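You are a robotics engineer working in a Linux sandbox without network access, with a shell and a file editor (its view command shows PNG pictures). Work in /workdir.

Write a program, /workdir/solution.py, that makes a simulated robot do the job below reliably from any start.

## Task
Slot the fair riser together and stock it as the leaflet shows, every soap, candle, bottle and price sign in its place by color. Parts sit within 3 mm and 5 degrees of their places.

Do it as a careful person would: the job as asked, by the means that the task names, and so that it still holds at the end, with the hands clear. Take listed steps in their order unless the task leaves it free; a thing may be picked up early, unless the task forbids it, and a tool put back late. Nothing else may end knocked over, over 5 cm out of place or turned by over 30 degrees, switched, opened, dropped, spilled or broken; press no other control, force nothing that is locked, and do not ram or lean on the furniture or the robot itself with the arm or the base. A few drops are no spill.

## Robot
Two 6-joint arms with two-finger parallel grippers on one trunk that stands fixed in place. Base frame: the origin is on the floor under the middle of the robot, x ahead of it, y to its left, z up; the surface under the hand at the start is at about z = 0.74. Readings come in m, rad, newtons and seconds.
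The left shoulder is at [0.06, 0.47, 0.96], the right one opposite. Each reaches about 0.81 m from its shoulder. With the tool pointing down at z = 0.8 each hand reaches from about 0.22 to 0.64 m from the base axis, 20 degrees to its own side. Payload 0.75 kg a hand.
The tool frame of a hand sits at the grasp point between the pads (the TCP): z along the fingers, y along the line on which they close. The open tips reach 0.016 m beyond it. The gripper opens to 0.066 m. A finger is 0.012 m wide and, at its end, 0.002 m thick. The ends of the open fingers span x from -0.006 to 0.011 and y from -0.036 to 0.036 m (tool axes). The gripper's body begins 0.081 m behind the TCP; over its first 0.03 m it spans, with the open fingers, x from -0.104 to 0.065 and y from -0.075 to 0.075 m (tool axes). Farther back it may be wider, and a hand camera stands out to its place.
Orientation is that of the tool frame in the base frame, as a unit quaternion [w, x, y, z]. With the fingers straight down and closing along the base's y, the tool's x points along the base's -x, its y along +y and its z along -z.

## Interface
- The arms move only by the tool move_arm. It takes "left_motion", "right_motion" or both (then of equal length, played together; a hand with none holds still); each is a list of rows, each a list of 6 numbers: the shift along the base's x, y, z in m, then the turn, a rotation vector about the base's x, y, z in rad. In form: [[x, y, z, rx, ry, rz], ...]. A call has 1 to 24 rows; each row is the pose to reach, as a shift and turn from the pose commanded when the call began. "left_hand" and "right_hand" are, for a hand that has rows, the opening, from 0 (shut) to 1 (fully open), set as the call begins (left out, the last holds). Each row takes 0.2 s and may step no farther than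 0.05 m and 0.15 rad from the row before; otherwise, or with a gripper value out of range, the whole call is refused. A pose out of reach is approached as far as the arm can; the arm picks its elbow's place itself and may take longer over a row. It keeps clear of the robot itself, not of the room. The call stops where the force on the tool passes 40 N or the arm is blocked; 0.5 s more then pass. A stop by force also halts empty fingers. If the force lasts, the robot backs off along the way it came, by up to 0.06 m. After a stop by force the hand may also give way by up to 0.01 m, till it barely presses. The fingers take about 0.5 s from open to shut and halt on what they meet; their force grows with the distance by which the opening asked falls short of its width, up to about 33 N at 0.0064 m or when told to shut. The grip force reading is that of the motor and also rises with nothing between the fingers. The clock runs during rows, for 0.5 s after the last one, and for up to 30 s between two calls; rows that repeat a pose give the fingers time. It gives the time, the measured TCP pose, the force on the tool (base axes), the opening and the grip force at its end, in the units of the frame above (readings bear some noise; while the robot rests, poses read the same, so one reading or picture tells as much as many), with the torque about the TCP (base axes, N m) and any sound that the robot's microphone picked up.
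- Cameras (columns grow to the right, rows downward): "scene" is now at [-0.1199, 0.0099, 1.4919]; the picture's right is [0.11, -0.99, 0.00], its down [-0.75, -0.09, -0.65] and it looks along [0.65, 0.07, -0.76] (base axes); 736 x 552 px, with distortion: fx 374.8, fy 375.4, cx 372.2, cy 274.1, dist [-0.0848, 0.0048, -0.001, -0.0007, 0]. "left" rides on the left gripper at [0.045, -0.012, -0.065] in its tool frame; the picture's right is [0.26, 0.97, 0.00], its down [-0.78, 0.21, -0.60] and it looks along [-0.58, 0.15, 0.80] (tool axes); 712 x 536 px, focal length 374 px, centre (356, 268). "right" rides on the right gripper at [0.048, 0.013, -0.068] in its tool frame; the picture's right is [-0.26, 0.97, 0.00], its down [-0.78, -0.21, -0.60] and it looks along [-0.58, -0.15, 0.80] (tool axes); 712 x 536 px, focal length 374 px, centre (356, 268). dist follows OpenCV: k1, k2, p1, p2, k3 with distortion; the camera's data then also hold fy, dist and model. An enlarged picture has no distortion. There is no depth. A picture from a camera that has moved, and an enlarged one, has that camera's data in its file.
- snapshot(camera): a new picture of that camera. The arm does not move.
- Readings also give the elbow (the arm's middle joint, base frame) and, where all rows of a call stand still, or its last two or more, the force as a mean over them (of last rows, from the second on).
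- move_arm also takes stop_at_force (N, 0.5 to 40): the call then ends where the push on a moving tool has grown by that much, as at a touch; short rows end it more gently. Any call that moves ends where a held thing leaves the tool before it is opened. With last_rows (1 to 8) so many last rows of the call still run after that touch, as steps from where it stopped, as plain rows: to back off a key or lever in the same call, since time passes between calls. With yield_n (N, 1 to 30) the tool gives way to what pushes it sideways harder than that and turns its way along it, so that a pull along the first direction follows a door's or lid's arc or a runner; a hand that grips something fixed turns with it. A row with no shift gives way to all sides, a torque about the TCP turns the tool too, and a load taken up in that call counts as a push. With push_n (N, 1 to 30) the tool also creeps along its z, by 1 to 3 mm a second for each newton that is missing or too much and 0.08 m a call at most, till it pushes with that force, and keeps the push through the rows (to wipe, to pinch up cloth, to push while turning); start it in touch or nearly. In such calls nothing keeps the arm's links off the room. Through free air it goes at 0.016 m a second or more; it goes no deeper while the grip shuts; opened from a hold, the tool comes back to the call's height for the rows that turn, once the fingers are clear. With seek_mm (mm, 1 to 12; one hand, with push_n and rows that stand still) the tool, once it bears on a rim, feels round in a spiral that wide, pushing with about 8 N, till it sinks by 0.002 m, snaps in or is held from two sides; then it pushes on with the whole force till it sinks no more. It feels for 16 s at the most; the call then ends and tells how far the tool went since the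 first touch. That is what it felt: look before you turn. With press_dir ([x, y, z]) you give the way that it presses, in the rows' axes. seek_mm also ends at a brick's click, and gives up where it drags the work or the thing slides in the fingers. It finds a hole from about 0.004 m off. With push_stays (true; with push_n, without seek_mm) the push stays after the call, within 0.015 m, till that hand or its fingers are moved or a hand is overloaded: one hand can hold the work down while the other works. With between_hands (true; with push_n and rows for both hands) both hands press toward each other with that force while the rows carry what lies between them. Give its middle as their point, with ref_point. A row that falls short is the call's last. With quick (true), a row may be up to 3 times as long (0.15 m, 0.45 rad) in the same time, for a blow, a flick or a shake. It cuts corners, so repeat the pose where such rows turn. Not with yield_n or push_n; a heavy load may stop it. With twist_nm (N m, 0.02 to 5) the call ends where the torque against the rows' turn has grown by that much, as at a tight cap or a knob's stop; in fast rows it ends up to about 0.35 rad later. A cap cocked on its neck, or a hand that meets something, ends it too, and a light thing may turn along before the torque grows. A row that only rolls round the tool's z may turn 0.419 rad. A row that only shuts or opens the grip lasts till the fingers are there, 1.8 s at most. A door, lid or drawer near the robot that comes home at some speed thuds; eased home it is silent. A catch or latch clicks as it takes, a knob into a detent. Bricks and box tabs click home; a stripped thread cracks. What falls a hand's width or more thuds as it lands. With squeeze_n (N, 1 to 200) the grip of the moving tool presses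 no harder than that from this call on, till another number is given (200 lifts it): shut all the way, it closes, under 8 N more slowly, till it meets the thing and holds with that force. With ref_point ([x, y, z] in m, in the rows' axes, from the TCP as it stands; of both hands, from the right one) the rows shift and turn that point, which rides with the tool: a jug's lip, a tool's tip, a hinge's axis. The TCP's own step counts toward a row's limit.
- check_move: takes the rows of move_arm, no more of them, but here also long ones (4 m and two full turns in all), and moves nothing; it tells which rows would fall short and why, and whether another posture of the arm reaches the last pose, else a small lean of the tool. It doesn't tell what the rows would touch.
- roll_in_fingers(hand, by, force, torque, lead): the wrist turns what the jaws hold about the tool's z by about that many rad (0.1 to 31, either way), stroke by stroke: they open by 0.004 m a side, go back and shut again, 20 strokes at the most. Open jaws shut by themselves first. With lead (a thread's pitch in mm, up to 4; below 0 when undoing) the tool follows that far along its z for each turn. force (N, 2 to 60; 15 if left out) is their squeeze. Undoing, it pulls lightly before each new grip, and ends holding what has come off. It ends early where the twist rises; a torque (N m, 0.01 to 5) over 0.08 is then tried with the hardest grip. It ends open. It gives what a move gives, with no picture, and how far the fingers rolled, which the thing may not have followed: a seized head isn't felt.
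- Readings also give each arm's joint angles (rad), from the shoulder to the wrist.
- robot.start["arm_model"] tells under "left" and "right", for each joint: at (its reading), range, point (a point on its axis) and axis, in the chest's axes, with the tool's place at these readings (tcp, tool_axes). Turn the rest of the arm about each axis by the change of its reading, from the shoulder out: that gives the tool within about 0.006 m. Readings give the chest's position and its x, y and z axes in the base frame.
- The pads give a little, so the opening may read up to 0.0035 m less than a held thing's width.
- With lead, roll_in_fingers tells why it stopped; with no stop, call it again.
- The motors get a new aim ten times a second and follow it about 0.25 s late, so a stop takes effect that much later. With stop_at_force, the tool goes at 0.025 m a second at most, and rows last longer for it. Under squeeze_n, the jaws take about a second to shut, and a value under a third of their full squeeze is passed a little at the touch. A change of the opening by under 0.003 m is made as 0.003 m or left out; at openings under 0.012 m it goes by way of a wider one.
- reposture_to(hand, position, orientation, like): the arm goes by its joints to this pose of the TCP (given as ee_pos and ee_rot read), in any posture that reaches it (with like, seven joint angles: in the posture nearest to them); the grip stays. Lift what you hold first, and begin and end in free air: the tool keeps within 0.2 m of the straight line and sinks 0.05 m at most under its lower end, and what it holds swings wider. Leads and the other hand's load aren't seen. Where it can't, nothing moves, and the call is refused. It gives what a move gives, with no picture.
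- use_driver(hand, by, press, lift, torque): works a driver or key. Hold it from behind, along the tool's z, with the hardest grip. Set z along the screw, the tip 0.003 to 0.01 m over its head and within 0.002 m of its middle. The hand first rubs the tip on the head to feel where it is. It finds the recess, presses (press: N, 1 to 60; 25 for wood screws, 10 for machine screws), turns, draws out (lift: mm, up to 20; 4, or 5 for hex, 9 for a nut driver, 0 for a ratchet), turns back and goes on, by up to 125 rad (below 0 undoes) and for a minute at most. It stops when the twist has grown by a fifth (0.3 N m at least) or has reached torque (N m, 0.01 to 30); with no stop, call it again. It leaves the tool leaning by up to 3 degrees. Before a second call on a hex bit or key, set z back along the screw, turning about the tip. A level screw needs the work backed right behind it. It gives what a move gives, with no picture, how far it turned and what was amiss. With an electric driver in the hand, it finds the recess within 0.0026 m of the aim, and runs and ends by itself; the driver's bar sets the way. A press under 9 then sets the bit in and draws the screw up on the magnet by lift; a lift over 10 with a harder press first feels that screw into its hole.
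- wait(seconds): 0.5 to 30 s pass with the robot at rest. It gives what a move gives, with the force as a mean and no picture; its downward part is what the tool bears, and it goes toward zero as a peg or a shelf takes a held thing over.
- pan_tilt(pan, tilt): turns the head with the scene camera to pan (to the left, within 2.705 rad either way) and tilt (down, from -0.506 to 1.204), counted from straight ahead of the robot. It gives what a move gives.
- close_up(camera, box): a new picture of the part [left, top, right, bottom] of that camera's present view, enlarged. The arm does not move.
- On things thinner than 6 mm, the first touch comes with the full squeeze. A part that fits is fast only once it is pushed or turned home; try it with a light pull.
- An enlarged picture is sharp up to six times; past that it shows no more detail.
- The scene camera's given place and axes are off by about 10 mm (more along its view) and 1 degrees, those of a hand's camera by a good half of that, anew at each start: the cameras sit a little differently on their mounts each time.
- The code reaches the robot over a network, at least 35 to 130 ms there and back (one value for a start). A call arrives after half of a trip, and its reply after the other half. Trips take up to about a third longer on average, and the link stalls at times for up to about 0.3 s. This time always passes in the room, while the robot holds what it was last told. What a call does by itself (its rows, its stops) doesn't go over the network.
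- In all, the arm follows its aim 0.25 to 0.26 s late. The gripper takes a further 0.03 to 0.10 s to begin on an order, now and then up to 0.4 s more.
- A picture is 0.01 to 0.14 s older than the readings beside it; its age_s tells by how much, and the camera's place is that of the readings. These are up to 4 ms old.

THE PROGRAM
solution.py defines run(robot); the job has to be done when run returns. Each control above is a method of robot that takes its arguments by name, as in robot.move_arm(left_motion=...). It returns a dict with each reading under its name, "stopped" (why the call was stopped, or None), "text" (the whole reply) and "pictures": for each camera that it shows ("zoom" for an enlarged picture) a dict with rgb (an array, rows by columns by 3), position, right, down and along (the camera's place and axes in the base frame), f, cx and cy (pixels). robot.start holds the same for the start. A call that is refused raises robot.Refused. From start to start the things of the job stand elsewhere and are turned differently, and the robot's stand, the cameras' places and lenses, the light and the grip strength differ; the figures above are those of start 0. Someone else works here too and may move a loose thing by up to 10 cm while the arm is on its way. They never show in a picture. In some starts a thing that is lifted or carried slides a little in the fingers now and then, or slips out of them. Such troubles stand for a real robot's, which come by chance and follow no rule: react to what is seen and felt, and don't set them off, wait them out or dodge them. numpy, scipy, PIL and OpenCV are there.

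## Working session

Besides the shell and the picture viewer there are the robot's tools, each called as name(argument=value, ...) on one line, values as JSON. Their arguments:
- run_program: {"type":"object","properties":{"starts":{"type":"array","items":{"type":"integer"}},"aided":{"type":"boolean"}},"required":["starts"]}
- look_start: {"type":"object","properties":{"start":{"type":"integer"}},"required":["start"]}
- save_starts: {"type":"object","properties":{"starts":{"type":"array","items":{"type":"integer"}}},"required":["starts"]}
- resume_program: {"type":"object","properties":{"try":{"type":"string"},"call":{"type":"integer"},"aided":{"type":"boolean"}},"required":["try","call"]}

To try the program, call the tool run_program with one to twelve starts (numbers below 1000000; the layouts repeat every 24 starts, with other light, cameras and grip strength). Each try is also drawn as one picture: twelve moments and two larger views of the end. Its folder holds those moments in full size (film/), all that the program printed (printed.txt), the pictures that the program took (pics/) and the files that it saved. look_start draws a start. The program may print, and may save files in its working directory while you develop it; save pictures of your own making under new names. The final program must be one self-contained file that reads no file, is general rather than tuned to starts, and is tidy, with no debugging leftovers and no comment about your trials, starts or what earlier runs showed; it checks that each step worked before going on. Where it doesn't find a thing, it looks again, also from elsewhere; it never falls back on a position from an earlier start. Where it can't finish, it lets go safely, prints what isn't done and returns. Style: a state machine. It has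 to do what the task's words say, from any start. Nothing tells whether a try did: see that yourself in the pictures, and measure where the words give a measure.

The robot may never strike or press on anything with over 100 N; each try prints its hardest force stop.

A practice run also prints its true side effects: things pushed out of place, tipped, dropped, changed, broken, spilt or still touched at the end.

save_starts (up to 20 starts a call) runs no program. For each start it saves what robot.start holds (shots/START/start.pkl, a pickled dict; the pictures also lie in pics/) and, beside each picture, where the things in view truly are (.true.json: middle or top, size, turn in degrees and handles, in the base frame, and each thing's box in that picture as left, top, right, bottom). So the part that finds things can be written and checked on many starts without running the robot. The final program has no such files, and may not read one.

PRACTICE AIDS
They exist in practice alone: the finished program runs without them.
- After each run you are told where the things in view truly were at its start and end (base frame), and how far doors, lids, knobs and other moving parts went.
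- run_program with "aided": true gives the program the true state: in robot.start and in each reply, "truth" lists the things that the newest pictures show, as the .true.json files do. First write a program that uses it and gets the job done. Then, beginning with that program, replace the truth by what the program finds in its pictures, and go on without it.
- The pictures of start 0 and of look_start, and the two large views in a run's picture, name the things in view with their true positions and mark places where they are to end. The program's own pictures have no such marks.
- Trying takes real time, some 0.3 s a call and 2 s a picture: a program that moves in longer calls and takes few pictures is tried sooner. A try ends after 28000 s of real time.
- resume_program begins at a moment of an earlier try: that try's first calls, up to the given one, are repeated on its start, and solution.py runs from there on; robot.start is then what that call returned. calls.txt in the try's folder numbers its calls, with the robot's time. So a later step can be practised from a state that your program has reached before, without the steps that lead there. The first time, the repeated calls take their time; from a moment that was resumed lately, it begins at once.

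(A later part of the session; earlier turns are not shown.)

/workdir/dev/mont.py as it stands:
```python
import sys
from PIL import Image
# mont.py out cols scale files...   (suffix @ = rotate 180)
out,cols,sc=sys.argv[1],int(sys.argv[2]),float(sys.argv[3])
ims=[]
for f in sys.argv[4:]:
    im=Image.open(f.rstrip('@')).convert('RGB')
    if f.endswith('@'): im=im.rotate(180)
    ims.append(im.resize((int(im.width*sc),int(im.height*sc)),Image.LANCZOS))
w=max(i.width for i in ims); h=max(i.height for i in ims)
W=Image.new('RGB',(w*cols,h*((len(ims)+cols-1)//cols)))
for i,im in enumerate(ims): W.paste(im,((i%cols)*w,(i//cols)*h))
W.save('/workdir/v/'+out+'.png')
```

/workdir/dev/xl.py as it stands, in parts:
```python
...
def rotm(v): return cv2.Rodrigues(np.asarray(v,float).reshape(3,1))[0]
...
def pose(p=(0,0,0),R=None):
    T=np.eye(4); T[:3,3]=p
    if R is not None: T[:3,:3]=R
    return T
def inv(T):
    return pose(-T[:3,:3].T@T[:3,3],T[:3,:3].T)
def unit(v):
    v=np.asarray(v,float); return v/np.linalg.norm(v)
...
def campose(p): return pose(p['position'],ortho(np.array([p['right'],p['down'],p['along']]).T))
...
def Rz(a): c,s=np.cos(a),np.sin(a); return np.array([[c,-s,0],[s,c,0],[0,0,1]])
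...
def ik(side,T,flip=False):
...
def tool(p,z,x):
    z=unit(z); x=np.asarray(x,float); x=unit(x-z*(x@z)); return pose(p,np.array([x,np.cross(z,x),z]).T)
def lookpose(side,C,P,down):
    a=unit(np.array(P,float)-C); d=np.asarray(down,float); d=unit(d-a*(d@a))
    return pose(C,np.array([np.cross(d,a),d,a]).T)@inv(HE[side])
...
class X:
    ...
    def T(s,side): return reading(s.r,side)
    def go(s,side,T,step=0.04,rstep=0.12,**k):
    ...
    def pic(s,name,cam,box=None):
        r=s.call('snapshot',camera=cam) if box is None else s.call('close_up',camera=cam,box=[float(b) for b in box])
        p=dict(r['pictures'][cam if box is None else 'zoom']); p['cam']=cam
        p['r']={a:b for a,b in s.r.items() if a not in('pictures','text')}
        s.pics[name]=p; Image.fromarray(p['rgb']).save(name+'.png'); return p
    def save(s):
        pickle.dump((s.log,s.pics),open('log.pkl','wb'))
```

View /workdir/v/a.png

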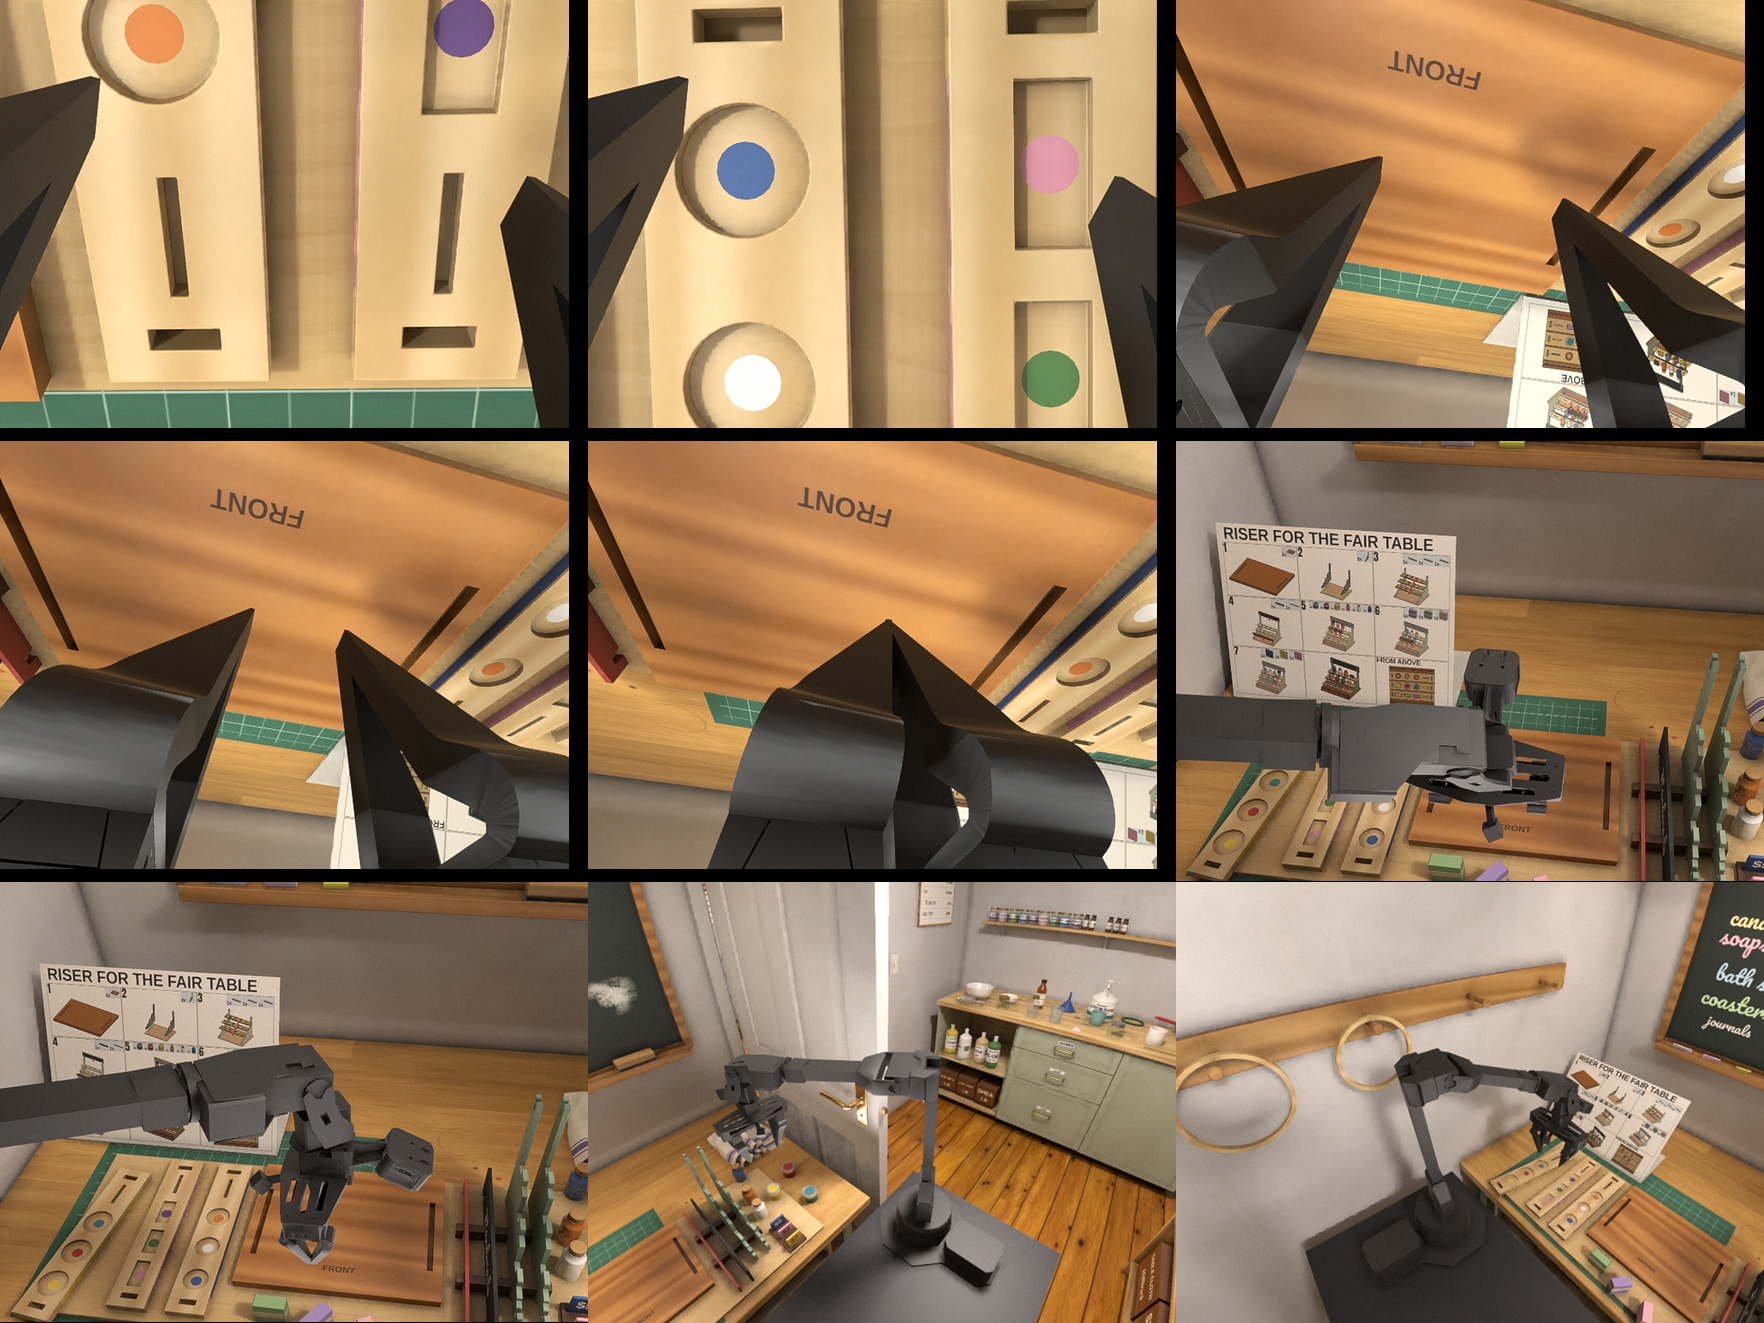

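```bash
cd /workdir/dev; cat > vis0.py <<'E'
from xl import *
MM=0.001
def apply(T,P): return np.asarray(P)@T[:3,:3].T+T[:3,3]
def twist(d,pivot):
    R=rotm(d[3:]); return pose(pivot+d[:3]-R@pivot,R)
class Shape:
    STEP=1.2*MM
    def __init__(s):
        s.points=np.zeros((0,3)); s.tangents=np.zeros((0,3)); s.boxes=[]; s.rounds=[]; s.eid=np.zeros(0,int); s.names=[]
    def add(s,P,Tn,name):
        s.points=np.vstack([s.points,P]); s.tangents=np.vstack([s.tangents,Tn]); s.eid=np.r_[s.eid,np.full(len(P),len(s.names))]; s.names.append(name)
    def line(s,a,b):
        a,b=np.array(a,float)*MM,np.array(b,float)*MM; L=np.linalg.norm(b-a)
        n=max(1,int((L-1.5*MM)/s.STEP)); t=0.5+(np.arange(n)-(n-1)/2)*s.STEP/L
        s.add(a+np.outer(t,b-a),np.tile((b-a)/L,(n,1)),(a/MM,b/MM))
    def loop(s,P):
        for a,b in zip(P,list(P[1:])+[P[0]]): s.line(a,b)
    def rect(s,x,y,w,h,z): s.loop([(x-w/2,y-h/2,z),(x+w/2,y-h/2,z),(x+w/2,y+h/2,z),(x-w/2,y+h/2,z)])
    def ring(s,x,y,z,r):
        a=np.linspace(0,2*np.pi,int(2*np.pi*r*MM/s.STEP),endpoint=False); c,sn=np.cos(a),np.sin(a)
        s.add(np.c_[x+r*c,y+r*sn,z+0*a]*MM,np.c_[-sn,c,0*a],('ring',x,y,z,r))
    def box(s,lo,hi): s.boxes.append(np.array([lo,hi],float)*MM)
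    def block(s,w,h,z0,z1,x=0,y=0):
        s.box((x-w/2,y-h/2,z0),(x+w/2,y+h/2,z1)); s.rect(x,y,w,h,z0); s.rect(x,y,w,h,z1)
        for i in(-1,1):
            for j in(-1,1): s.line((x+i*w/2,y+j*h/2,z0),(x+i*w/2,y+j*h/2,z1))
class Thing:
    def __init__(s,name,shape,T): s.name=name; s.shape=shape; s.pose=T
class View:
    def __init__(s,p,T=None):
        s.rgb=p['rgb']; s.f=p['f']; s.c=np.array([p['cx'],p['cy']])-0.5; s.pose=campose(p) if T is None else T
        s.img=cv2.GaussianBlur(s.rgb.astype(np.float32),(0,0),0.7); s.size=np.array(s.rgb.shape[1::-1]); s.mask=None
    def project(s,P):
        C=apply(inv(s.pose),P); return C[...,:2]/np.maximum(C[...,2:],1e-4)*s.f+s.c,C[...,2]
    def rays(s,uv):
        uv=np.atleast_2d(uv); return np.c_[(uv-s.c)/s.f,np.ones(len(uv))]@s.pose[:3,:3].T
    def hit(s,uv,val,ax=2,T=np.eye(4)):
        Ti=inv(T); d=s.rays(uv)@Ti[:3,:3].T; o=apply(Ti,s.pose[:3,3]); return o+d*((val-o[ax])/d[:,ax])[:,None]
def hidden(eye,P,things):
    out=np.zeros(len(P),bool)
    for t in things:
        if not t.shape.boxes: continue
        Ti=inv(t.pose); o=apply(Ti,eye); d=apply(Ti,P)-o; L=np.linalg.norm(d,axis=1); iv=1/np.where(abs(d)<1e-9,1e-9,d)
        for lo,hi in t.shape.boxes:
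            a=(lo+0.15*MM-o)*iv; b=(hi-0.15*MM-o)*iv
            t0=np.minimum(a,b).max(1); t1=np.maximum(a,b).min(1)
            out|=(t0<t1)&(t1>0)&(t0<1-0.3*MM/L)
    return out
def samples(v,t,things,gap=5):
    P=apply(t.pose,t.shape.points); uv,z=v.project(P)
    ok=(z>0.02)&(uv>4).all(1)&(uv<v.size-5).all(1)
    i=np.nonzero(ok)[0]
    if v.mask is not None: i=i[~v.mask[uv[i,1].astype(int),uv[i,0].astype(int)]]
    st=np.linalg.norm(v.project(P[i]+t.shape.tangents[i]@t.pose[:3,:3].T*Shape.STEP)[0]-uv[i],axis=1)
    cs=np.floor(np.cumsum(np.minimum(st,gap))/gap); i=i[np.diff(cs,prepend=-1)>0]
    return i[~hidden(v.pose[:3,3],P[i],things)]
def geometry(v,t,i):
    P=apply(t.pose,t.shape.points[i]); uv,z=v.project(P)
    tn=v.project(P+t.shape.tangents[i]@t.pose[:3,:3].T*1e-4)[0]-uv; tn/=np.linalg.norm(tn,axis=1)[:,None]+1e-12
    n=np.c_[-tn[:,1],tn[:,0]]
    g=np.c_[n*v.f,-(n*(uv-v.c)).sum(1)]/z[:,None]@v.pose[:3,:3].T
    return P,uv,tn,n,g
def peaks(v,uv,tn,n,R,K=5):
    s=np.arange(-R-2,R+3,dtype=np.float32); prof=0
    for a in(-2,0,2):
        m=(uv[:,None]+s[None,:,None]*n[:,None]+a*tn[:,None]).astype(np.float32)
        prof=prof+cv2.remap(v.img,m,None,cv2.INTER_LINEAR,borderMode=cv2.BORDER_REPLICATE)/3
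    G=np.linalg.norm(prof[:,2:]-prof[:,:-2],axis=2)/2
    a,b,c=G[:,:-2],G[:,1:-1],G[:,2:]
    off=s[2:-2]+np.clip(0.5*(a-c)/np.minimum(a-2*b+c,-1e-6),-.5,.5)
    w=np.where((b>=a)&(b>c),b*b/(b*b+36),0)
    k=np.argsort(-w,axis=1)[:,:K]
    return np.take_along_axis(off,k,1),np.take_along_axis(w,k,1)
class Unknown:
    def __init__(s,members,pivot,sigma):
        s.members=members; s.pivot=np.array(pivot,float); s.sigma=np.array(sigma,float); s.d=np.zeros(6)
    def move(s,d):
        M=twist(d,s.pivot); s.pivot=s.pivot+d[:3]; s.d=s.d+d
        for m in s.members: m.pose=M@m.pose
def measure(views,things,scene,unk,R,gap=5):
    J,O,W,tag=[],[],[],[]
    for v in views:
        for t in things:
            i=samples(v,t,scene,gap)
            if len(i)==0: continue
            P,uv,tn,n,g=geometry(v,t,i); o,w=peaks(v,uv,tn,n,R)
            J.append(np.hstack([((t in u.members)-(v in u.members))*np.c_[g,np.cross(P-u.pivot,g)]*u.sigma for u in unk]))
            O.append(o); W.append(w); tag.append((v,t,i))
    return np.vstack(J),np.vstack(O),np.vstack(W),tag
def search(J,O,W,x0,R,rng,n=1500):
    k=rng.permutation(len(J))[:400]; J,O,W=J[k],O[k],W[k]
    s=np.arange(-R,R+1); mean=np.zeros(J.shape[1]); cov=np.eye(len(mean)); row=np.arange(len(J))
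    for sg in np.geomspace(max(R/5,1.5),1.2,6):
        L=(W[:,:,None]*np.exp(-0.5*((s-O[:,:,None])/sg)**2)).max(1); L-=L.mean(1,keepdims=True); L[:,[0,-1]]=0
        X=mean+rng.standard_normal((n,len(mean)))@np.linalg.cholesky(cov+1e-9*np.eye(len(mean))).T; X[0]=mean
        sc=L[row,np.clip(np.rint(X@J.T).astype(int)+R,0,2*R)].mean(1)-0.002*((X+x0)**2).sum(1)
        top=X[np.argsort(-sc)[:n//40]]; mean=top[:8].mean(0); cov=1.5*np.cov(top.T)
    return mean
def fit(views,things,scene,unk,reach=(30,10)):
    rng=np.random.default_rng(0)
    sig=np.concatenate([u.sigma for u in unk]); X0=lambda:np.concatenate([u.d for u in unk])/sig
    def step(x):
        for k,u in enumerate(unk): u.move((x*sig)[6*k:6*k+6])
    for R in reach:
        J,O,W,_=measure(views,things,scene,unk,R,8); step(search(J,O,W,X0(),R,rng))
    for R,sgs in((8,(3,2.5,2,1.5)),(5,(1.5,1.2,1,1)),(4,(1,.8,.8,.8))):
        J,O,W,tag=measure(views,things,scene,unk,R); x=np.zeros(len(sig)); x0=X0()
        for sg in sgs:
            E=O-(J@x)[:,None]; p=W*np.exp(-0.5*(E/sg)**2); k=p.argmax(1); r=np.arange(len(k)); w=p[r,k]; e=E[r,k]
            H=(J.T*w)@J/4+np.eye(len(x)); x=x+np.linalg.solve(H,(J.T*w)@e/4-(x+x0))
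        step(x)
    return dict(score=w.mean(),n=len(w),rms=np.sqrt((w*e*e).sum()/w.sum()),tag=tag,w=w,e=e,cov=np.linalg.inv(H)*np.outer(sig,sig))
def overlay(v,things,scene=None,k=1):
    im=cv2.resize(v.rgb,None,fx=k,fy=k,interpolation=cv2.INTER_CUBIC)
    for t in things:
        i=samples(v,t,scene or things,3)
        for u in (v.project(apply(t.pose,t.shape.points[i]))[0]+0.5)*k-0.5: cv2.circle(im,(int(round(u[0])),int(round(u[1]))),0 if k==1 else 1,(255,0,255),-1)
    return im
def darkmask(v):
    m=(v.rgb.max(2)<110)&(np.ptp(v.rgb.astype(int),axis=2)<35)
    m=cv2.morphologyEx(m.astype(np.uint8),cv2.MORPH_OPEN,np.ones((15,15)))
    return cv2.dilate(m,np.ones((11,11)))>0
def rectify(v,T,xr,yr,z,ppm=4):
    xs=np.arange(xr[0],xr[1],1/ppm)+0.5/ppm; ys=np.arange(yr[1],yr[0],-1/ppm)-0.5/ppm
    P=np.stack(np.broadcast_arrays(xs[None],ys[:,None],z),-1)*MM
    return cv2.remap(v.rgb,v.project(apply(T,P))[0].astype(np.float32),None,cv2.INTER_CUBIC)
def load(run): return pickle.load(open(f'/workdir/runs/{run}/log.pkl','rb'))
E
cat > g1.py <<'E'
from vis0 import *
def shelf(kind):
    s=Shape(); s.block(310,58,0,12)
    for x in(-139,139): s.rect(x,0,10,26,12)
    s.rect(96,0,44,6.5,12)
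    for x in(-96,-33,30):
        if kind=='soap': s.rect(x,0,48,22,12)
        else: s.ring(x,0,12,{'bottle':19,'candle':23.5}[kind])
    return s
base=Shape(); base.block(255,310,0,14)
for y in(-139,139): base.rect(0,y,142,10,14)
th=[Thing('soap',shelf('soap'),pose([.465,.394,.749])),Thing('bottle',shelf('bottle'),pose([.465,.306,.749])),Thing('candle',shelf('candle'),pose([.431,.501,.749],Rz(np.radians(-9)))),Thing('base',base,pose([.5,.096,.749]))]
_,pics=load('006_start0'); pics['shelf']=load('005_start0')[1]['shelf']
ims=[]
for n in ['shelf','t0','t1','t2','t3','f100']:
    v=View(pics[n]); v.mask=darkmask(v); T0=v.pose.copy()
    u=Unknown([v],v.pose[:3,3],[.006]*3+[.04]*3)
    r=fit([v],th,th,[u],(45,20,10)); print(n,round(r['score'],2),r['n'],round(r['rms'],2),u.d[:3]*1000,np.degrees(u.d[3:]))
    ims.append(overlay(v,th))
Image.fromarray(np.vstack([np.hstack(ims[:3]),np.hstack(ims[3:])])).save('../v/a.png')
E
time python3 g1.py
```

```text
shelf 0.72 1423 0.46 [-7.1363 -3.089  16.2042] [-1.2282 -0.9685 -0.9431]
t0 0.63 1132 0.51 [-13.8594  -1.0221  12.6262] [-1.15   -0.8938 -1.4714]
t1 0.65 1109 0.51 [-6.9793 -1.9062 16.4456] [-1.3852 -0.6028 -1.0256]
t2 0.68 821 0.48 [-6.1189 -1.5404 16.6342] [-0.831  -0.1001 -1.7421]
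t3 0.66 895 0.45 [-11.448   -1.5914  15.4988] [-1.6503 -0.7139 -1.1664]
f100 0.59 534 0.45 [-18.1679  -2.2671   4.815 ] [-1.08   -1.3191 -1.8075]
real	0m2.712s
user	0m3.500s
sys	0m0.178s
```

View /workdir/v/a.png

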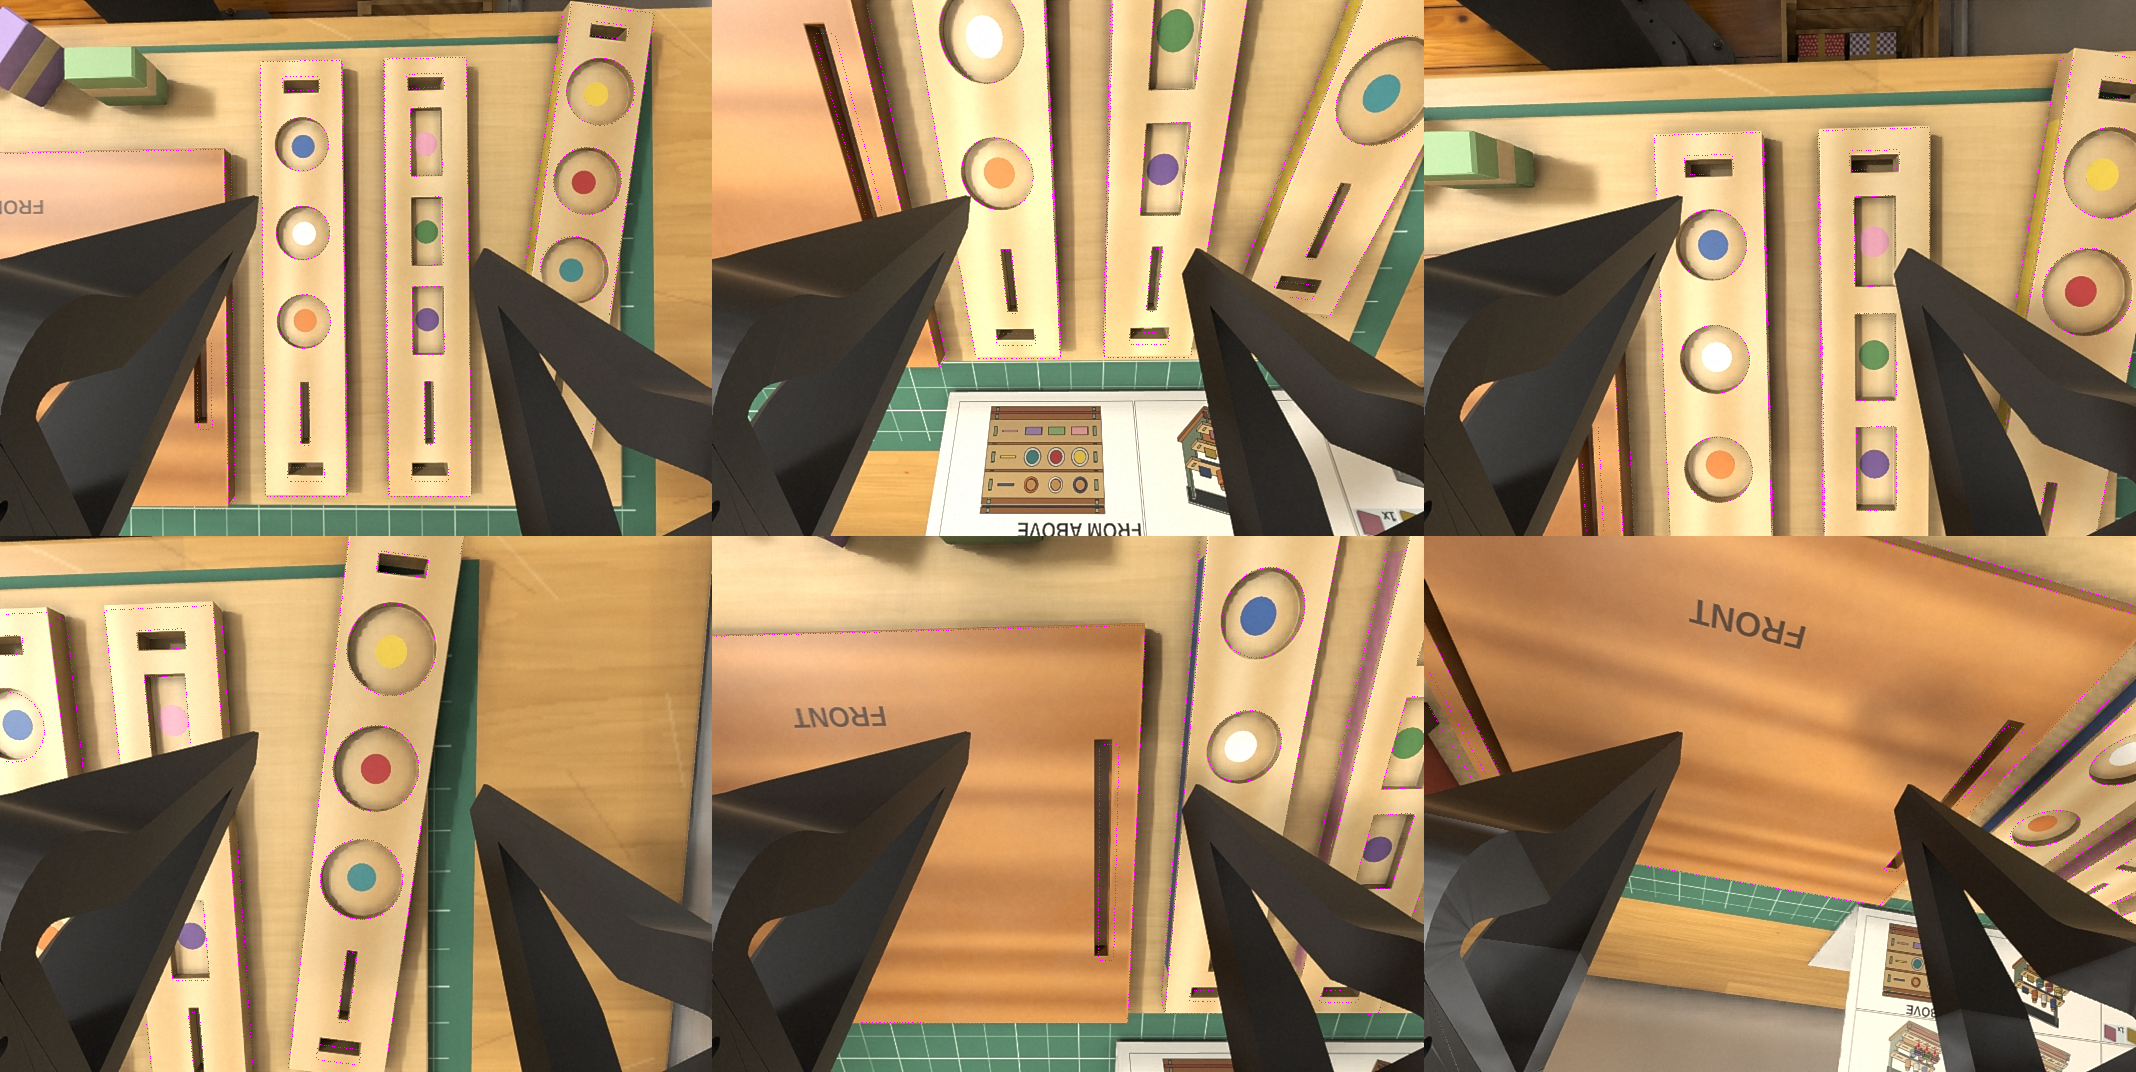

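```bash
cd /workdir/dev; cat >> vis0.py <<'E'
def edge_report(views,t,scene,plane_axis=2,R=8,only=None,minn=6):
    """median in-plane place of each model edge, as measured"""
    res={}
    for v in views:
        i=samples(v,t,scene,3)
        if not len(i): continue
        P,uv,tn,n,g=geometry(v,t,i); o,w=peaks(v,uv,tn,n,R)
        k=(w*np.exp(-0.5*(o/(R/2))**2)).argmax(1); r=np.arange(len(k)); o=o[r,k]; w=w[r,k]
        ax=np.zeros(3); ax[plane_axis]=1
        d=np.cross(t.shape.tangents[i],ax); s=((d@t.pose[:3,:3].T)*g).sum(1)
        for j in np.nonzero((w>0.4)&(abs(s)>0.3*np.linalg.norm(g,axis=1)))[0]:
            res.setdefault(t.shape.eid[i[j]],[]).append((t.shape.points[i[j]]+d[j]*o[j]/s[j])/MM)
    for e,P in sorted(res.items()):
        P=np.array(P); nm=t.shape.names[e]
        if len(P)<minn: continue
        if isinstance(nm[0],str):
            for _ in range(4):
                c=np.linalg.lstsq(np.c_[2*P[:,:2],np.ones(len(P))],(P[:,:2]**2).sum(1),rcond=None)[0]; rr=np.sqrt(c[2]+c[0]**2+c[1]**2)
                er=abs(np.linalg.norm(P[:,:2]-c[:2],axis=1)-rr); P=P[er<=np.percentile(er,85)]
            print('  ',nm,'-> c %.2f %.2f r %.2f'%(c[0],c[1],rr),len(P))
        else:
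            a,b=nm
            if only and not only(a,b): continue
            d=abs(np.cross(unit(b-a),ax)); k=d.argmax()
            print('  ',a,b,'xyz'[k],'%.2f -> %.2f (%.2f) n=%d'%((a[k]+b[k])/2,np.median(P[:,k]),np.subtract(*np.percentile(P[:,k],[75,25])),len(P)))
E
cat > g1.py <<'E'
from vis0 import *
def shelf(kind):
    s=Shape(); s.block(310,58,0,12)
    for x in(-135,135): s.rect(x,0,10,26,12)
    s.rect(95,0,44,6.5,12)
    for x in(-95,-32,31):
        if kind=='soap': s.rect(x,0,48,22,12)
        else: s.ring(x,0,12,{'bottle':19,'candle':23.5}[kind])
    return s
base=Shape(); base.block(255,310,0,14)
for y in(-135,135): base.rect(-3,y,142,10,14)
th=[Thing('soap',shelf('soap'),pose([.465,.394,.749])),Thing('bottle',shelf('bottle'),pose([.465,.306,.749])),Thing('candle',shelf('candle'),pose([.431,.501,.749],Rz(np.radians(-9)))),Thing('base',base,pose([.5,.096,.749]))]
_,pics=load('006_start0'); pics['shelf']=load('005_start0')[1]['shelf']
V=[];U=[]
for n in ['shelf','t0','t1','t2','t3','f100']:
    v=View(pics[n]); v.mask=darkmask(v); T0=v.pose.copy()
    u=Unknown([v],v.pose[:3,3],[.01]*3+[.04]*3)
    r=fit([v],th,th,[u],(45,20,10)); V.append(v); U.append(u)
    if n[0]=='t':
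        z=View(pics['tz'+n[1]],v.pose.copy()); z.mask=darkmask(z); V.append(z); u.members.append(z)
U+=[Unknown([t],t.pose[:3,3],[.001,.001,1e-6,1e-6,1e-6,.01]) for t in th[1:]]
for _ in range(2): r=fit(V,th,th,U,()); print(r['score'],r['rms'])
for t in th: print(t.name,t.pose[:3,3]); edge_report(V,t,th,only=lambda a,b:a[2]>0 and b[2]>0)
E
time python3 g1.py
```

```text
0.694065542785076 0.47270826728202
0.6938981438045662 0.47328493396196586
soap [0.465 0.394 0.749]
   [-155.  -29.   12.] [155. -29.  12.] y -29.00 -> -29.12 (0.30) n=803
   [155. -29.  12.] [155.  29.  12.] x 155.00 -> 154.98 (0.35) n=105
   [155.  29.  12.] [-155.   29.   12.] y 29.00 -> 28.96 (0.12) n=512
   [-155.   29.   12.] [-155.  -29.   12.] x -155.00 -> -154.99 (0.16) n=99
   [-140.  -13.   12.] [-130.  -13.   12.] y -13.00 -> -12.60 (0.17) n=15
   [-130.  -13.   12.] [-130.   13.   12.] x -130.00 -> -131.44 (0.30) n=61
   [-130.   13.   12.] [-140.   13.   12.] y 13.00 -> 12.56 (0.19) n=22
   [-140.   13.   12.] [-140.  -13.   12.] x -140.00 -> -140.82 (0.26) n=42
   [130. -13.  12.] [140. -13.  12.] y -13.00 -> -12.56 (0.12) n=18
   [140. -13.  12.] [140.  13.  12.] x 140.00 -> 140.70 (0.13) n=56
   [140.  13.  12.] [130.  13.  12.] y 13.00 -> 12.58 (0.17) n=14
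   [130.  13.  12.] [130. -13.  12.] x 130.00 -> 131.63 (0.36) n=44
   [73.   -3.25 12.  ] [117.    -3.25  12.  ] y -3.25 -> -3.05 (0.12) n=100
   [117.    -3.25  12.  ] [117.     3.25  12.  ] x 117.00 -> 118.16 (0.19) n=8
   [117.     3.25  12.  ] [73.    3.25 12.  ] y 3.25 -> 3.14 (0.13) n=102
   [73.    3.25 12.  ] [73.   -3.25 12.  ] x 73.00 -> 73.97 (0.18) n=13
   [-119.  -11.   12.] [-71. -11.  12.] y -11.00 -> -10.93 (0.18) n=116
   [-71. -11.  12.] [-71.  11.  12.] x -71.00 -> -70.61 (0.48) n=40
   [-71.  11.  12.] [-119.   11.   12.] y 11.00 -> 11.14 (0.15) n=94
   [-119.   11.   12.] [-119.  -11.   12.] x -119.00 -> -119.14 (0.17) n=52
   [-56. -11.  12.] [ -8. -11.  12.] y -11.00 -> -11.24 (0.18) n=135
   [ -8. -11.  12.] [-8. 11. 12.] x -8.00 -> -7.95 (0.48) n=49
   [-8. 11. 12.] [-56.  11.  12.] y 11.00 -> 11.13 (0.09) n=104
   [-56.  11.  12.] [-56. -11.  12.] x -56.00 -> -55.91 (0.44) n=43
   [  7. -11.  12.] [ 55. -11.  12.] y -11.00 -> -11.19 (0.07) n=129
   [ 55. -11.  12.] [55. 11. 12.] x 55.00 -> 55.10 (0.31) n=73
   [55. 11. 12.] [ 7. 11. 12.] y 11.00 -> 11.20 (0.17) n=150
   [ 7. 11. 12.] [  7. -11.  12.] x 7.00 -> 6.72 (0.34) n=49
bottle [0.465  0.3057 0.749 ]
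   [-155.  -29.   12.] [155. -29.  12.] y -29.00 -> -29.04 (0.55) n=790
   [155. -29.  12.] [155.  29.  12.] x 155.00 -> 155.00 (0.10) n=118
   [155.  29.  12.] [-155.   29.   12.] y 29.00 -> 28.99 (0.31) n=792
   [-155.   29.   12.] [-155.  -29.   12.] x -155.00 -> -154.88 (0.34) n=74
   [-140.  -13.   12.] [-130.  -13.   12.] y -13.00 -> -12.90 (0.19) n=16
   [-130.  -13.   12.] [-130.   13.   12.] x -130.00 -> -131.42 (0.30) n=51
   [-130.   13.   12.] [-140.   13.   12.] y 13.00 -> 12.54 (0.32) n=21
   [-140.   13.   12.] [-140.  -13.   12.] x -140.00 -> -140.64 (0.36) n=51
   [130. -13.  12.] [140. -13.  12.] y -13.00 -> -12.73 (0.10) n=17
   [140. -13.  12.] [140.  13.  12.] x 140.00 -> 140.70 (0.10) n=50
   [140.  13.  12.] [130.  13.  12.] y 13.00 -> 12.43 (0.24) n=15
   [130.  13.  12.] [130. -13.  12.] x 130.00 -> 131.65 (0.21) n=49
   [73.   -3.25 12.  ] [117.    -3.25  12.  ] y -3.25 -> -3.23 (0.06) n=75
   [117.    -3.25  12.  ] [117.     3.25  12.  ] x 117.00 -> 118.04 (0.09) n=8
   [117.     3.25  12.  ] [73.    3.25 12.  ] y 3.25 -> 3.09 (0.11) n=76
   [73.    3.25 12.  ] [73.   -3.25 12.  ] x 73.00 -> 73.95 (0.35) n=8
   ('ring', -95, 0, 12, 19) -> c -95.15 -0.12 r 19.32 176
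   ('ring', -32, 0, 12, 19) -> c -32.11 -0.18 r 19.33 205
   ('ring', 31, 0, 12, 19) -> c 30.89 -0.07 r 19.31 164
candle [0.4309 0.5013 0.749 ]
   [-155.  -29.   12.] [155. -29.  12.] y -29.00 -> -29.08 (0.26) n=556
   [155. -29.  12.] [155.  29.  12.] x 155.00 -> 154.98 (0.97) n=7
   [155.  29.  12.] [-155.   29.   12.] y 29.00 -> 28.99 (0.12) n=344
   [-155.   29.   12.] [-155.  -29.   12.] x -155.00 -> -155.17 (0.06) n=18
   [-140.  -13.   12.] [-130.  -13.   12.] y -13.00 -> -12.48 (0.39) n=16
   [-130.  -13.   12.] [-130.   13.   12.] x -130.00 -> -131.78 (0.19) n=37
   [-130.   13.   12.] [-140.   13.   12.] y 13.00 -> 12.56 (0.21) n=10
   [-140.   13.   12.] [-140.  -13.   12.] x -140.00 -> -140.82 (0.18) n=38
   [130. -13.  12.] [140. -13.  12.] y -13.00 -> -12.46 (0.10) n=9
   [140. -13.  12.] [140.  13.  12.] x 140.00 -> 140.80 (0.06) n=26
   [140.  13.  12.] [130.  13.  12.] y 13.00 -> 12.48 (0.25) n=8
   [130.  13.  12.] [130. -13.  12.] x 130.00 -> 131.82 (0.20) n=27
   [73.   -3.25 12.  ] [117.    -3.25  12.  ] y -3.25 -> -2.98 (0.07) n=55
   [117.     3.25  12.  ] [73.    3.25 12.  ] y 3.25 -> 3.04 (0.19) n=65
   [73.    3.25 12.  ] [73.   -3.25 12.  ] x 73.00 -> 74.31 (0.38) n=8
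   ('ring', -95, 0, 12, 23.5) -> c -95.01 -0.07 r 23.36 126
   ('ring', -32, 0, 12, 23.5) -> c -31.94 -0.04 r 23.38 193
   ('ring', 31, 0, 12, 23.5) -> c 31.10 -0.05 r 23.35 165
base [0.4997 0.0954 0.749 ]
   [-127.5 -155.    14. ] [ 127.5 -155.    14. ] y -155.00 -> -153.80 (0.10) n=33
   [ 127.5 -155.    14. ] [127.5 155.   14. ] x 127.50 -> 127.47 (0.32) n=219
   [127.5 155.   14. ] [-127.5  155.    14. ] y 155.00 -> 154.98 (0.12) n=573
   [-127.5  155.    14. ] [-127.5 -155.    14. ] x -127.50 -> -127.48 (0.10) n=298
   [ -74. -140.   14.] [  68. -140.   14.] y -140.00 -> -139.43 (0.06) n=51
   [  68. -130.   14.] [ -74. -130.   14.] y -130.00 -> -130.33 (0.14) n=66
   [-74. 130.  14.] [ 68. 130.  14.] y 130.00 -> 131.15 (0.15) n=301
   [ 68. 130.  14.] [ 68. 140.  14.] x 68.00 -> 67.72 (0.27) n=11
   [ 68. 140.  14.] [-74. 140.  14.] y 140.00 -> 140.49 (0.20) n=316
   [-74. 140.  14.] [-74. 130.  14.] x -74.00 -> -73.54 (0.19) n=24
real	0m1.891s
user	0m3.406s
sys	0m0.119s
```

```bash
cd /workdir/dev; cat > e4.py <<'E'
import sys; sys.path.insert(0,'/workdir/dev')
from xl import *
def zoomat(x,name,cam,P,half,last):
    T=campose(last); C=inv(T)@np.r_[P,1]; u=C[:2]/C[2]*last['f']+[last['cx'],last['cy']]; h=half/C[2]*last['f']
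    x.pic(name,cam,[u[0]-h,u[1]-h*.75,u[0]+h,u[1]+h*.75])
def run(robot):
    x=X(robot)
    try:
        x.go('left',tool([0.33,0.30,1.0],[0,0,-1],[-1,0,0]))
        for k,(C,P) in enumerate([([0.42,-0.40,0.90],[0.42,-0.2,0.78]),([0.36,-0.37,0.87],[0.38,-0.2,0.775]),([0.50,-0.40,0.93],[0.54,-0.2,0.86]),([0.52,-0.38,1.02],[0.575,-0.2,0.95])]):
            T=lookpose('right',np.array(C),P,[0,0,1]); print(ik('right',T),T[:3,3]-0.2*T[:3,2])
            x.go('right',T); x.go('right',T)
            x.pic('s%d'%k,'right')
            x.pic('sz%d'%k,'right',[246,120,486,300])
        x.go('right',tool([0.33,-0.35,1.04],[0,0,-1],[-1,0,0]))
        for k,(C,P) in enumerate([([0.36,0.12,0.86],[0.38,-0.1,0.77]),([0.50,0.12,0.87],[0.55,-0.1,0.77])]):
            T=lookpose('left',np.array(C),P,[0,0,1]); print(ik('left',T),T[:3,3]-0.2*T[:3,2])
            x.go('left',T); x.go('left',T)
            x.pic('r%d'%k,'left')
            x.pic('rz%d'%k,'left',[206,100,506,325])
        x.go('left',tool([0.33,0.30,1.0],[0,0,-1],[-1,0,0]))
        p=x.pic('sc','scene')
        zoomat(x,'z0','scene',[0.38,-0.17,0.78],0.09,p)
        zoomat(x,'z1','scene',[0.52,-0.17,0.87],0.13,p)
        zoomat(x,'z2','scene',[0.40,-0.28,0.77],0.12,p)
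        zoomat(x,'z3','scene',[0.50,0.09,0.76],0.2,p)
    finally: x.save()
E
cp e4.py ../solution.py
```

```text
(no output)
```

run_program(starts=[0])

```text
start 0: the program ran to its end; ended at 33 s after 32 calls; force stops 0; side effects: none; picture: runs/007_start0/film.png
truly, at the start (base frame, m): riser base middle [0.5, 0.096, 0.756], turned -90.0 degrees; stepped side middle [0.468, -0.164, 0.861], turned 0.0 degrees; stepped side middle [0.468, -0.201, 0.861], turned 0.0 degrees; front rail middle [0.465, -0.094, 0.762], turned 0.0 degrees; header sign middle [0.465, -0.128, 0.777], turned 0.0 degrees; soap shelf middle [0.465, 0.394, 0.755], turned 0.0 degrees; pink guest soap middle [0.296, 0.039, 0.77], turned 25.0 degrees; green guest soap middle [0.325, 0.181, 0.77], turned -90.0 degrees; purple guest soap middle [0.311, 0.114, 0.77], turned 144.0 degrees; pink price sign middle [0.349, -0.259, 0.771], turned -90.0 degrees; candle shelf middle [0.431, 0.501, 0.755], turned -9.0 degrees; yellow travel candle middle [0.487, -0.317, 0.766], turned -90.0 degrees; red travel candle middle [0.534, -0.403, 0.757], turned 14.0 degrees; teal travel candle middle [0.402, -0.386, 0.757], turned 162.0 degrees; yellow price sign middle [0.313, -0.259, 0.771], turned -90.0 degrees; bottle shelf middle [0.465, 0.306, 0.755], turned 0.0 degrees
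truly, at the end (base frame, m): riser base middle [0.5, 0.096, 0.756], turned -90.0 degrees; stepped side middle [0.468, -0.164, 0.861], turned 0.0 degrees; stepped side middle [0.468, -0.201, 0.861], turned 0.0 degrees; front rail middle [0.465, -0.094, 0.762], turned 0.0 degrees; header sign middle [0.465, -0.128, 0.777], turned 0.0 degrees; soap shelf middle [0.465, 0.394, 0.755], turned 0.0 degrees; pink guest soap middle [0.296, 0.039, 0.77], turned 25.0 degrees; green guest soap middle [0.325, 0.181, 0.77], turned -90.0 degrees; purple guest soap middle [0.311, 0.114, 0.77], turned 144.0 degrees; pink price sign middle [0.349, -0.259, 0.771], turned -90.0 degrees; candle shelf middle [0.431, 0.501, 0.755], turned -9.0 degrees; yellow travel candle middle [0.487, -0.317, 0.766], turned -90.0 degrees; red travel candle middle [0.534, -0.403, 0.757], turned 14.0 degrees; teal travel candle middle [0.402, -0.386, 0.757], turned 162.0 degrees; yellow price sign middle [0.313, -0.259, 0.771], turned -90.0 degrees; bottle shelf middle [0.465, 0.306, 0.755], turned 0.0 degrees
[ 0.1791  0.2644  2.0062  0.514   0.8668 -1.9866] [ 0.42   -0.4049  1.0409]
[ 0.2941  0.2076  2.2408  0.6918  0.6334 -1.9719] [ 0.3588 -0.3796  1.0107]
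[ 0.0844  0.4025  1.6763  0.7     1.0022 -1.9179] [ 0.4933 -0.4335  1.0668]
[ 0.134   0.3594  1.4207  0.5685  1.1634 -1.5767] [ 0.511  -0.4093  1.1577]
[ 0.8276  0.5412  1.7066  0.6554  0.5423 -1.42  ] [0.3576 0.1463 0.9985]
[ 0.6467  0.845   1.0842  0.4342  0.8537 -1.188 ] [0.495  0.1417 1.0093]
```

```bash
cd /workdir/runs/007_start0; python3 ../../dev/mont.py a 3 0.9 s0.png@ sz0.png@ sz1.png@ s2.png@ sz2.png@ sz3.png@ rz0.png@ rz1.png@ z0.png
```

```text
(no output)
```

View /workdir/v/a.png

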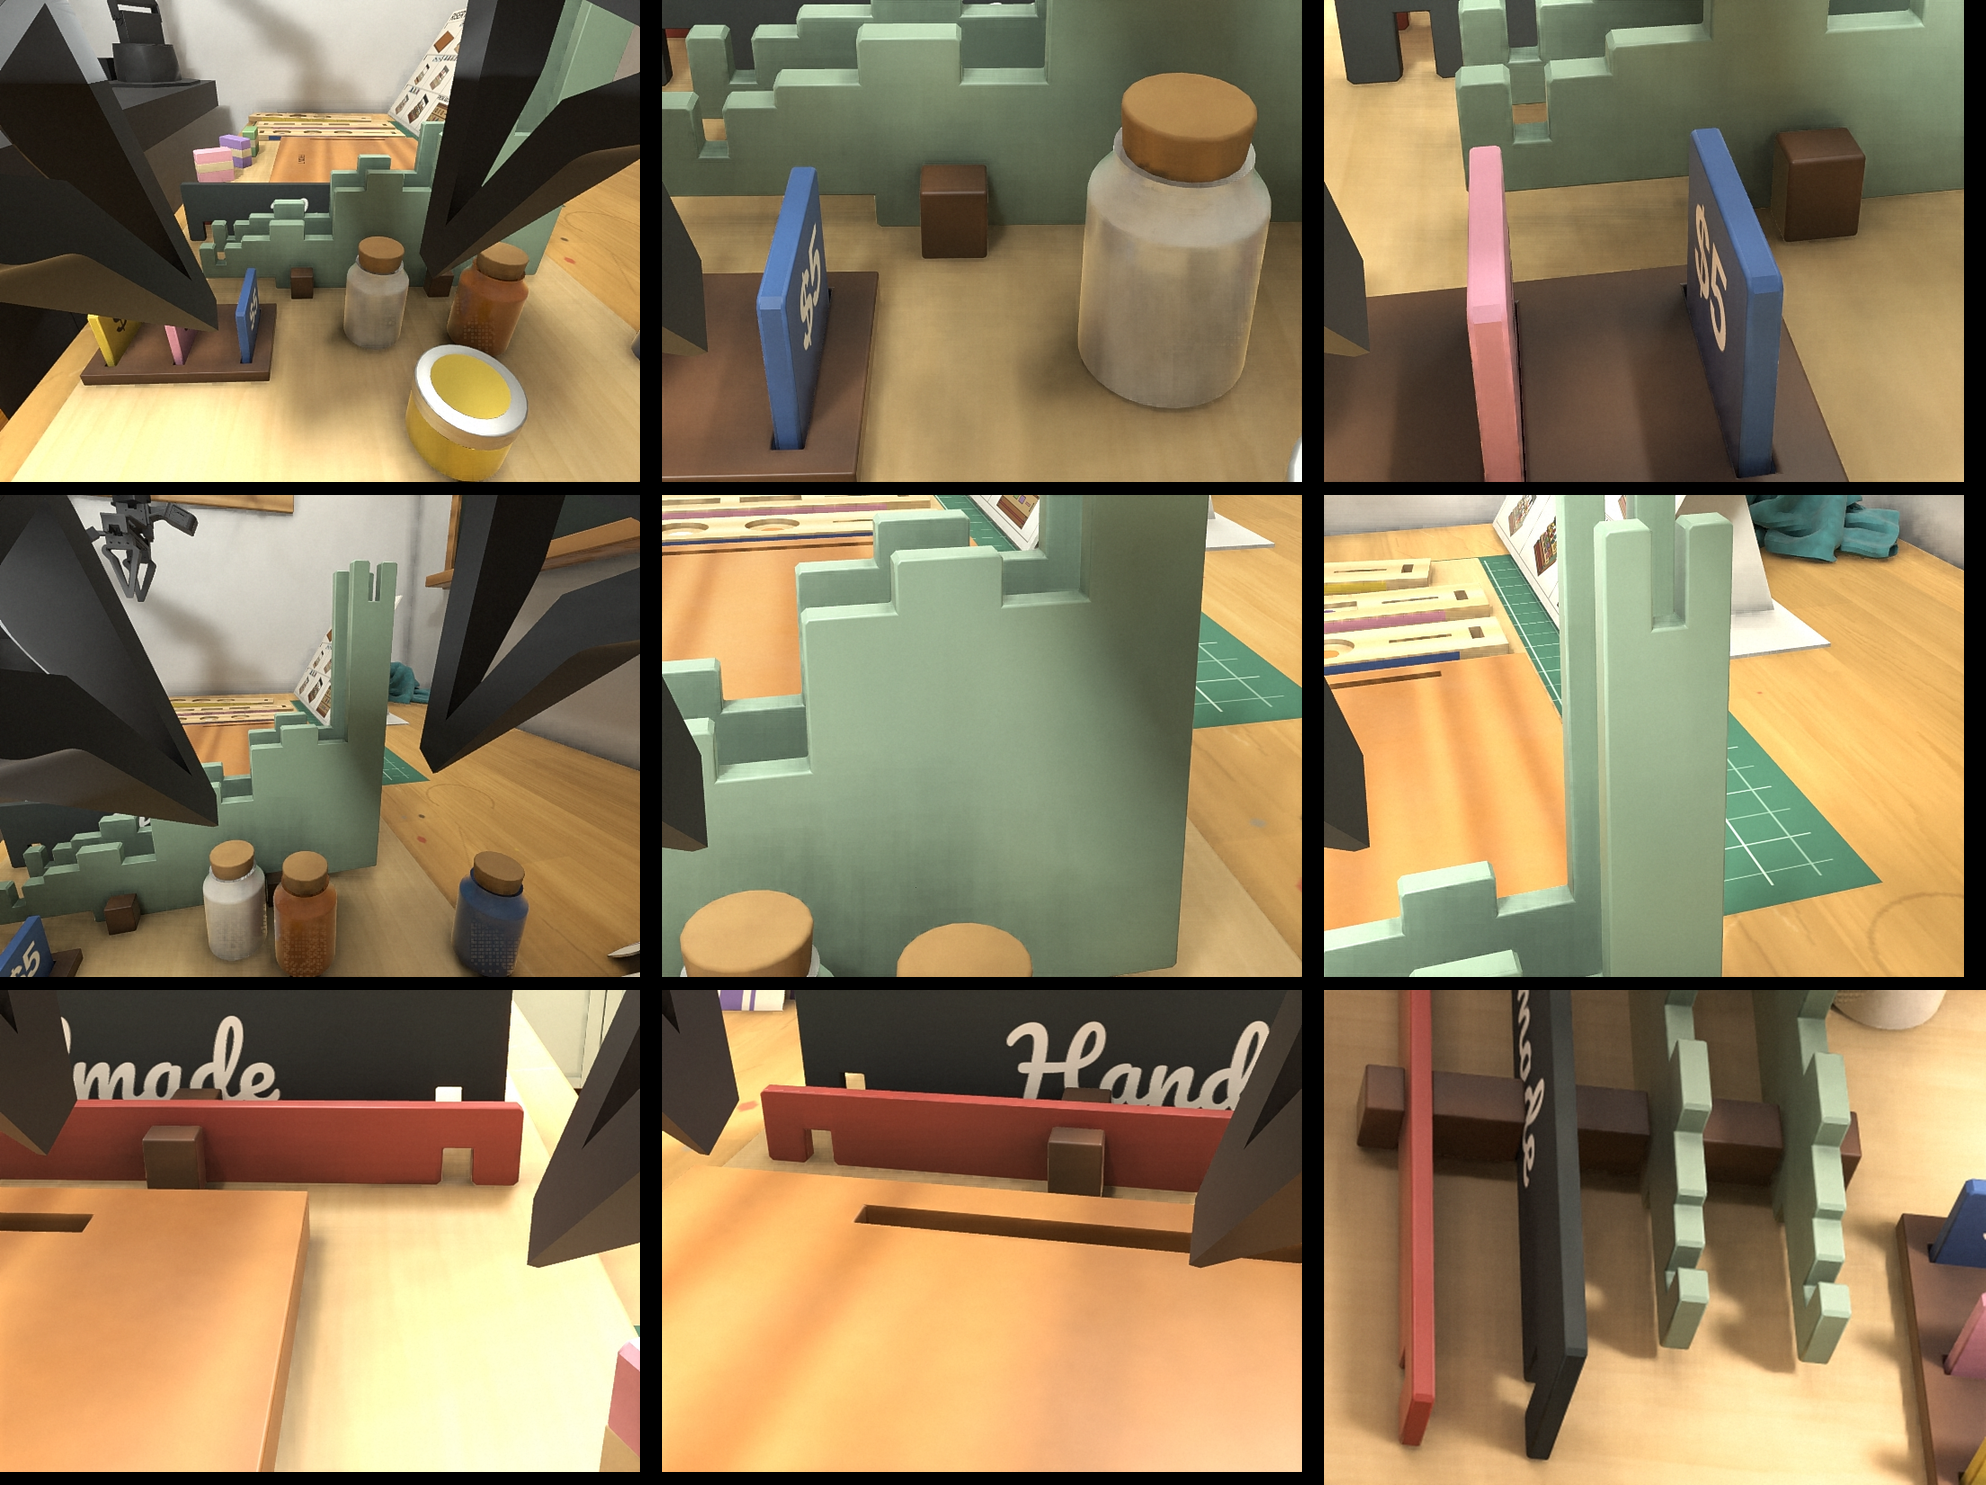

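```bash
cd /workdir/dev; cat > g2.py <<'E'
from vis0 import *
_,pics=load('007_start0')
ims=[]
F=pose([.468,-.205,.749],np.array([[1,0,0],[0,0,1],[0,-1,0]]).T)
for n in ['s0','s2']:
    v=View(pics[n]); im=rectify(v,F,(-150,150),(-20,250),0,3).copy()
    for x in range(-140,150,20): cv2.line(im,((x+150)*3,0),((x+150)*3,809),(255,255,0) if x%100 else (255,0,0),1)
    for z in range(0,250,20): cv2.line(im,(0,(250-z)*3),(899,(250-z)*3),(255,255,0) if z%100 else (255,0,0),1)
    ims.append(im)
Image.fromarray(np.hstack(ims)).save('../v/a.png')
E
python3 g2.py
```

```text
(no output)
```

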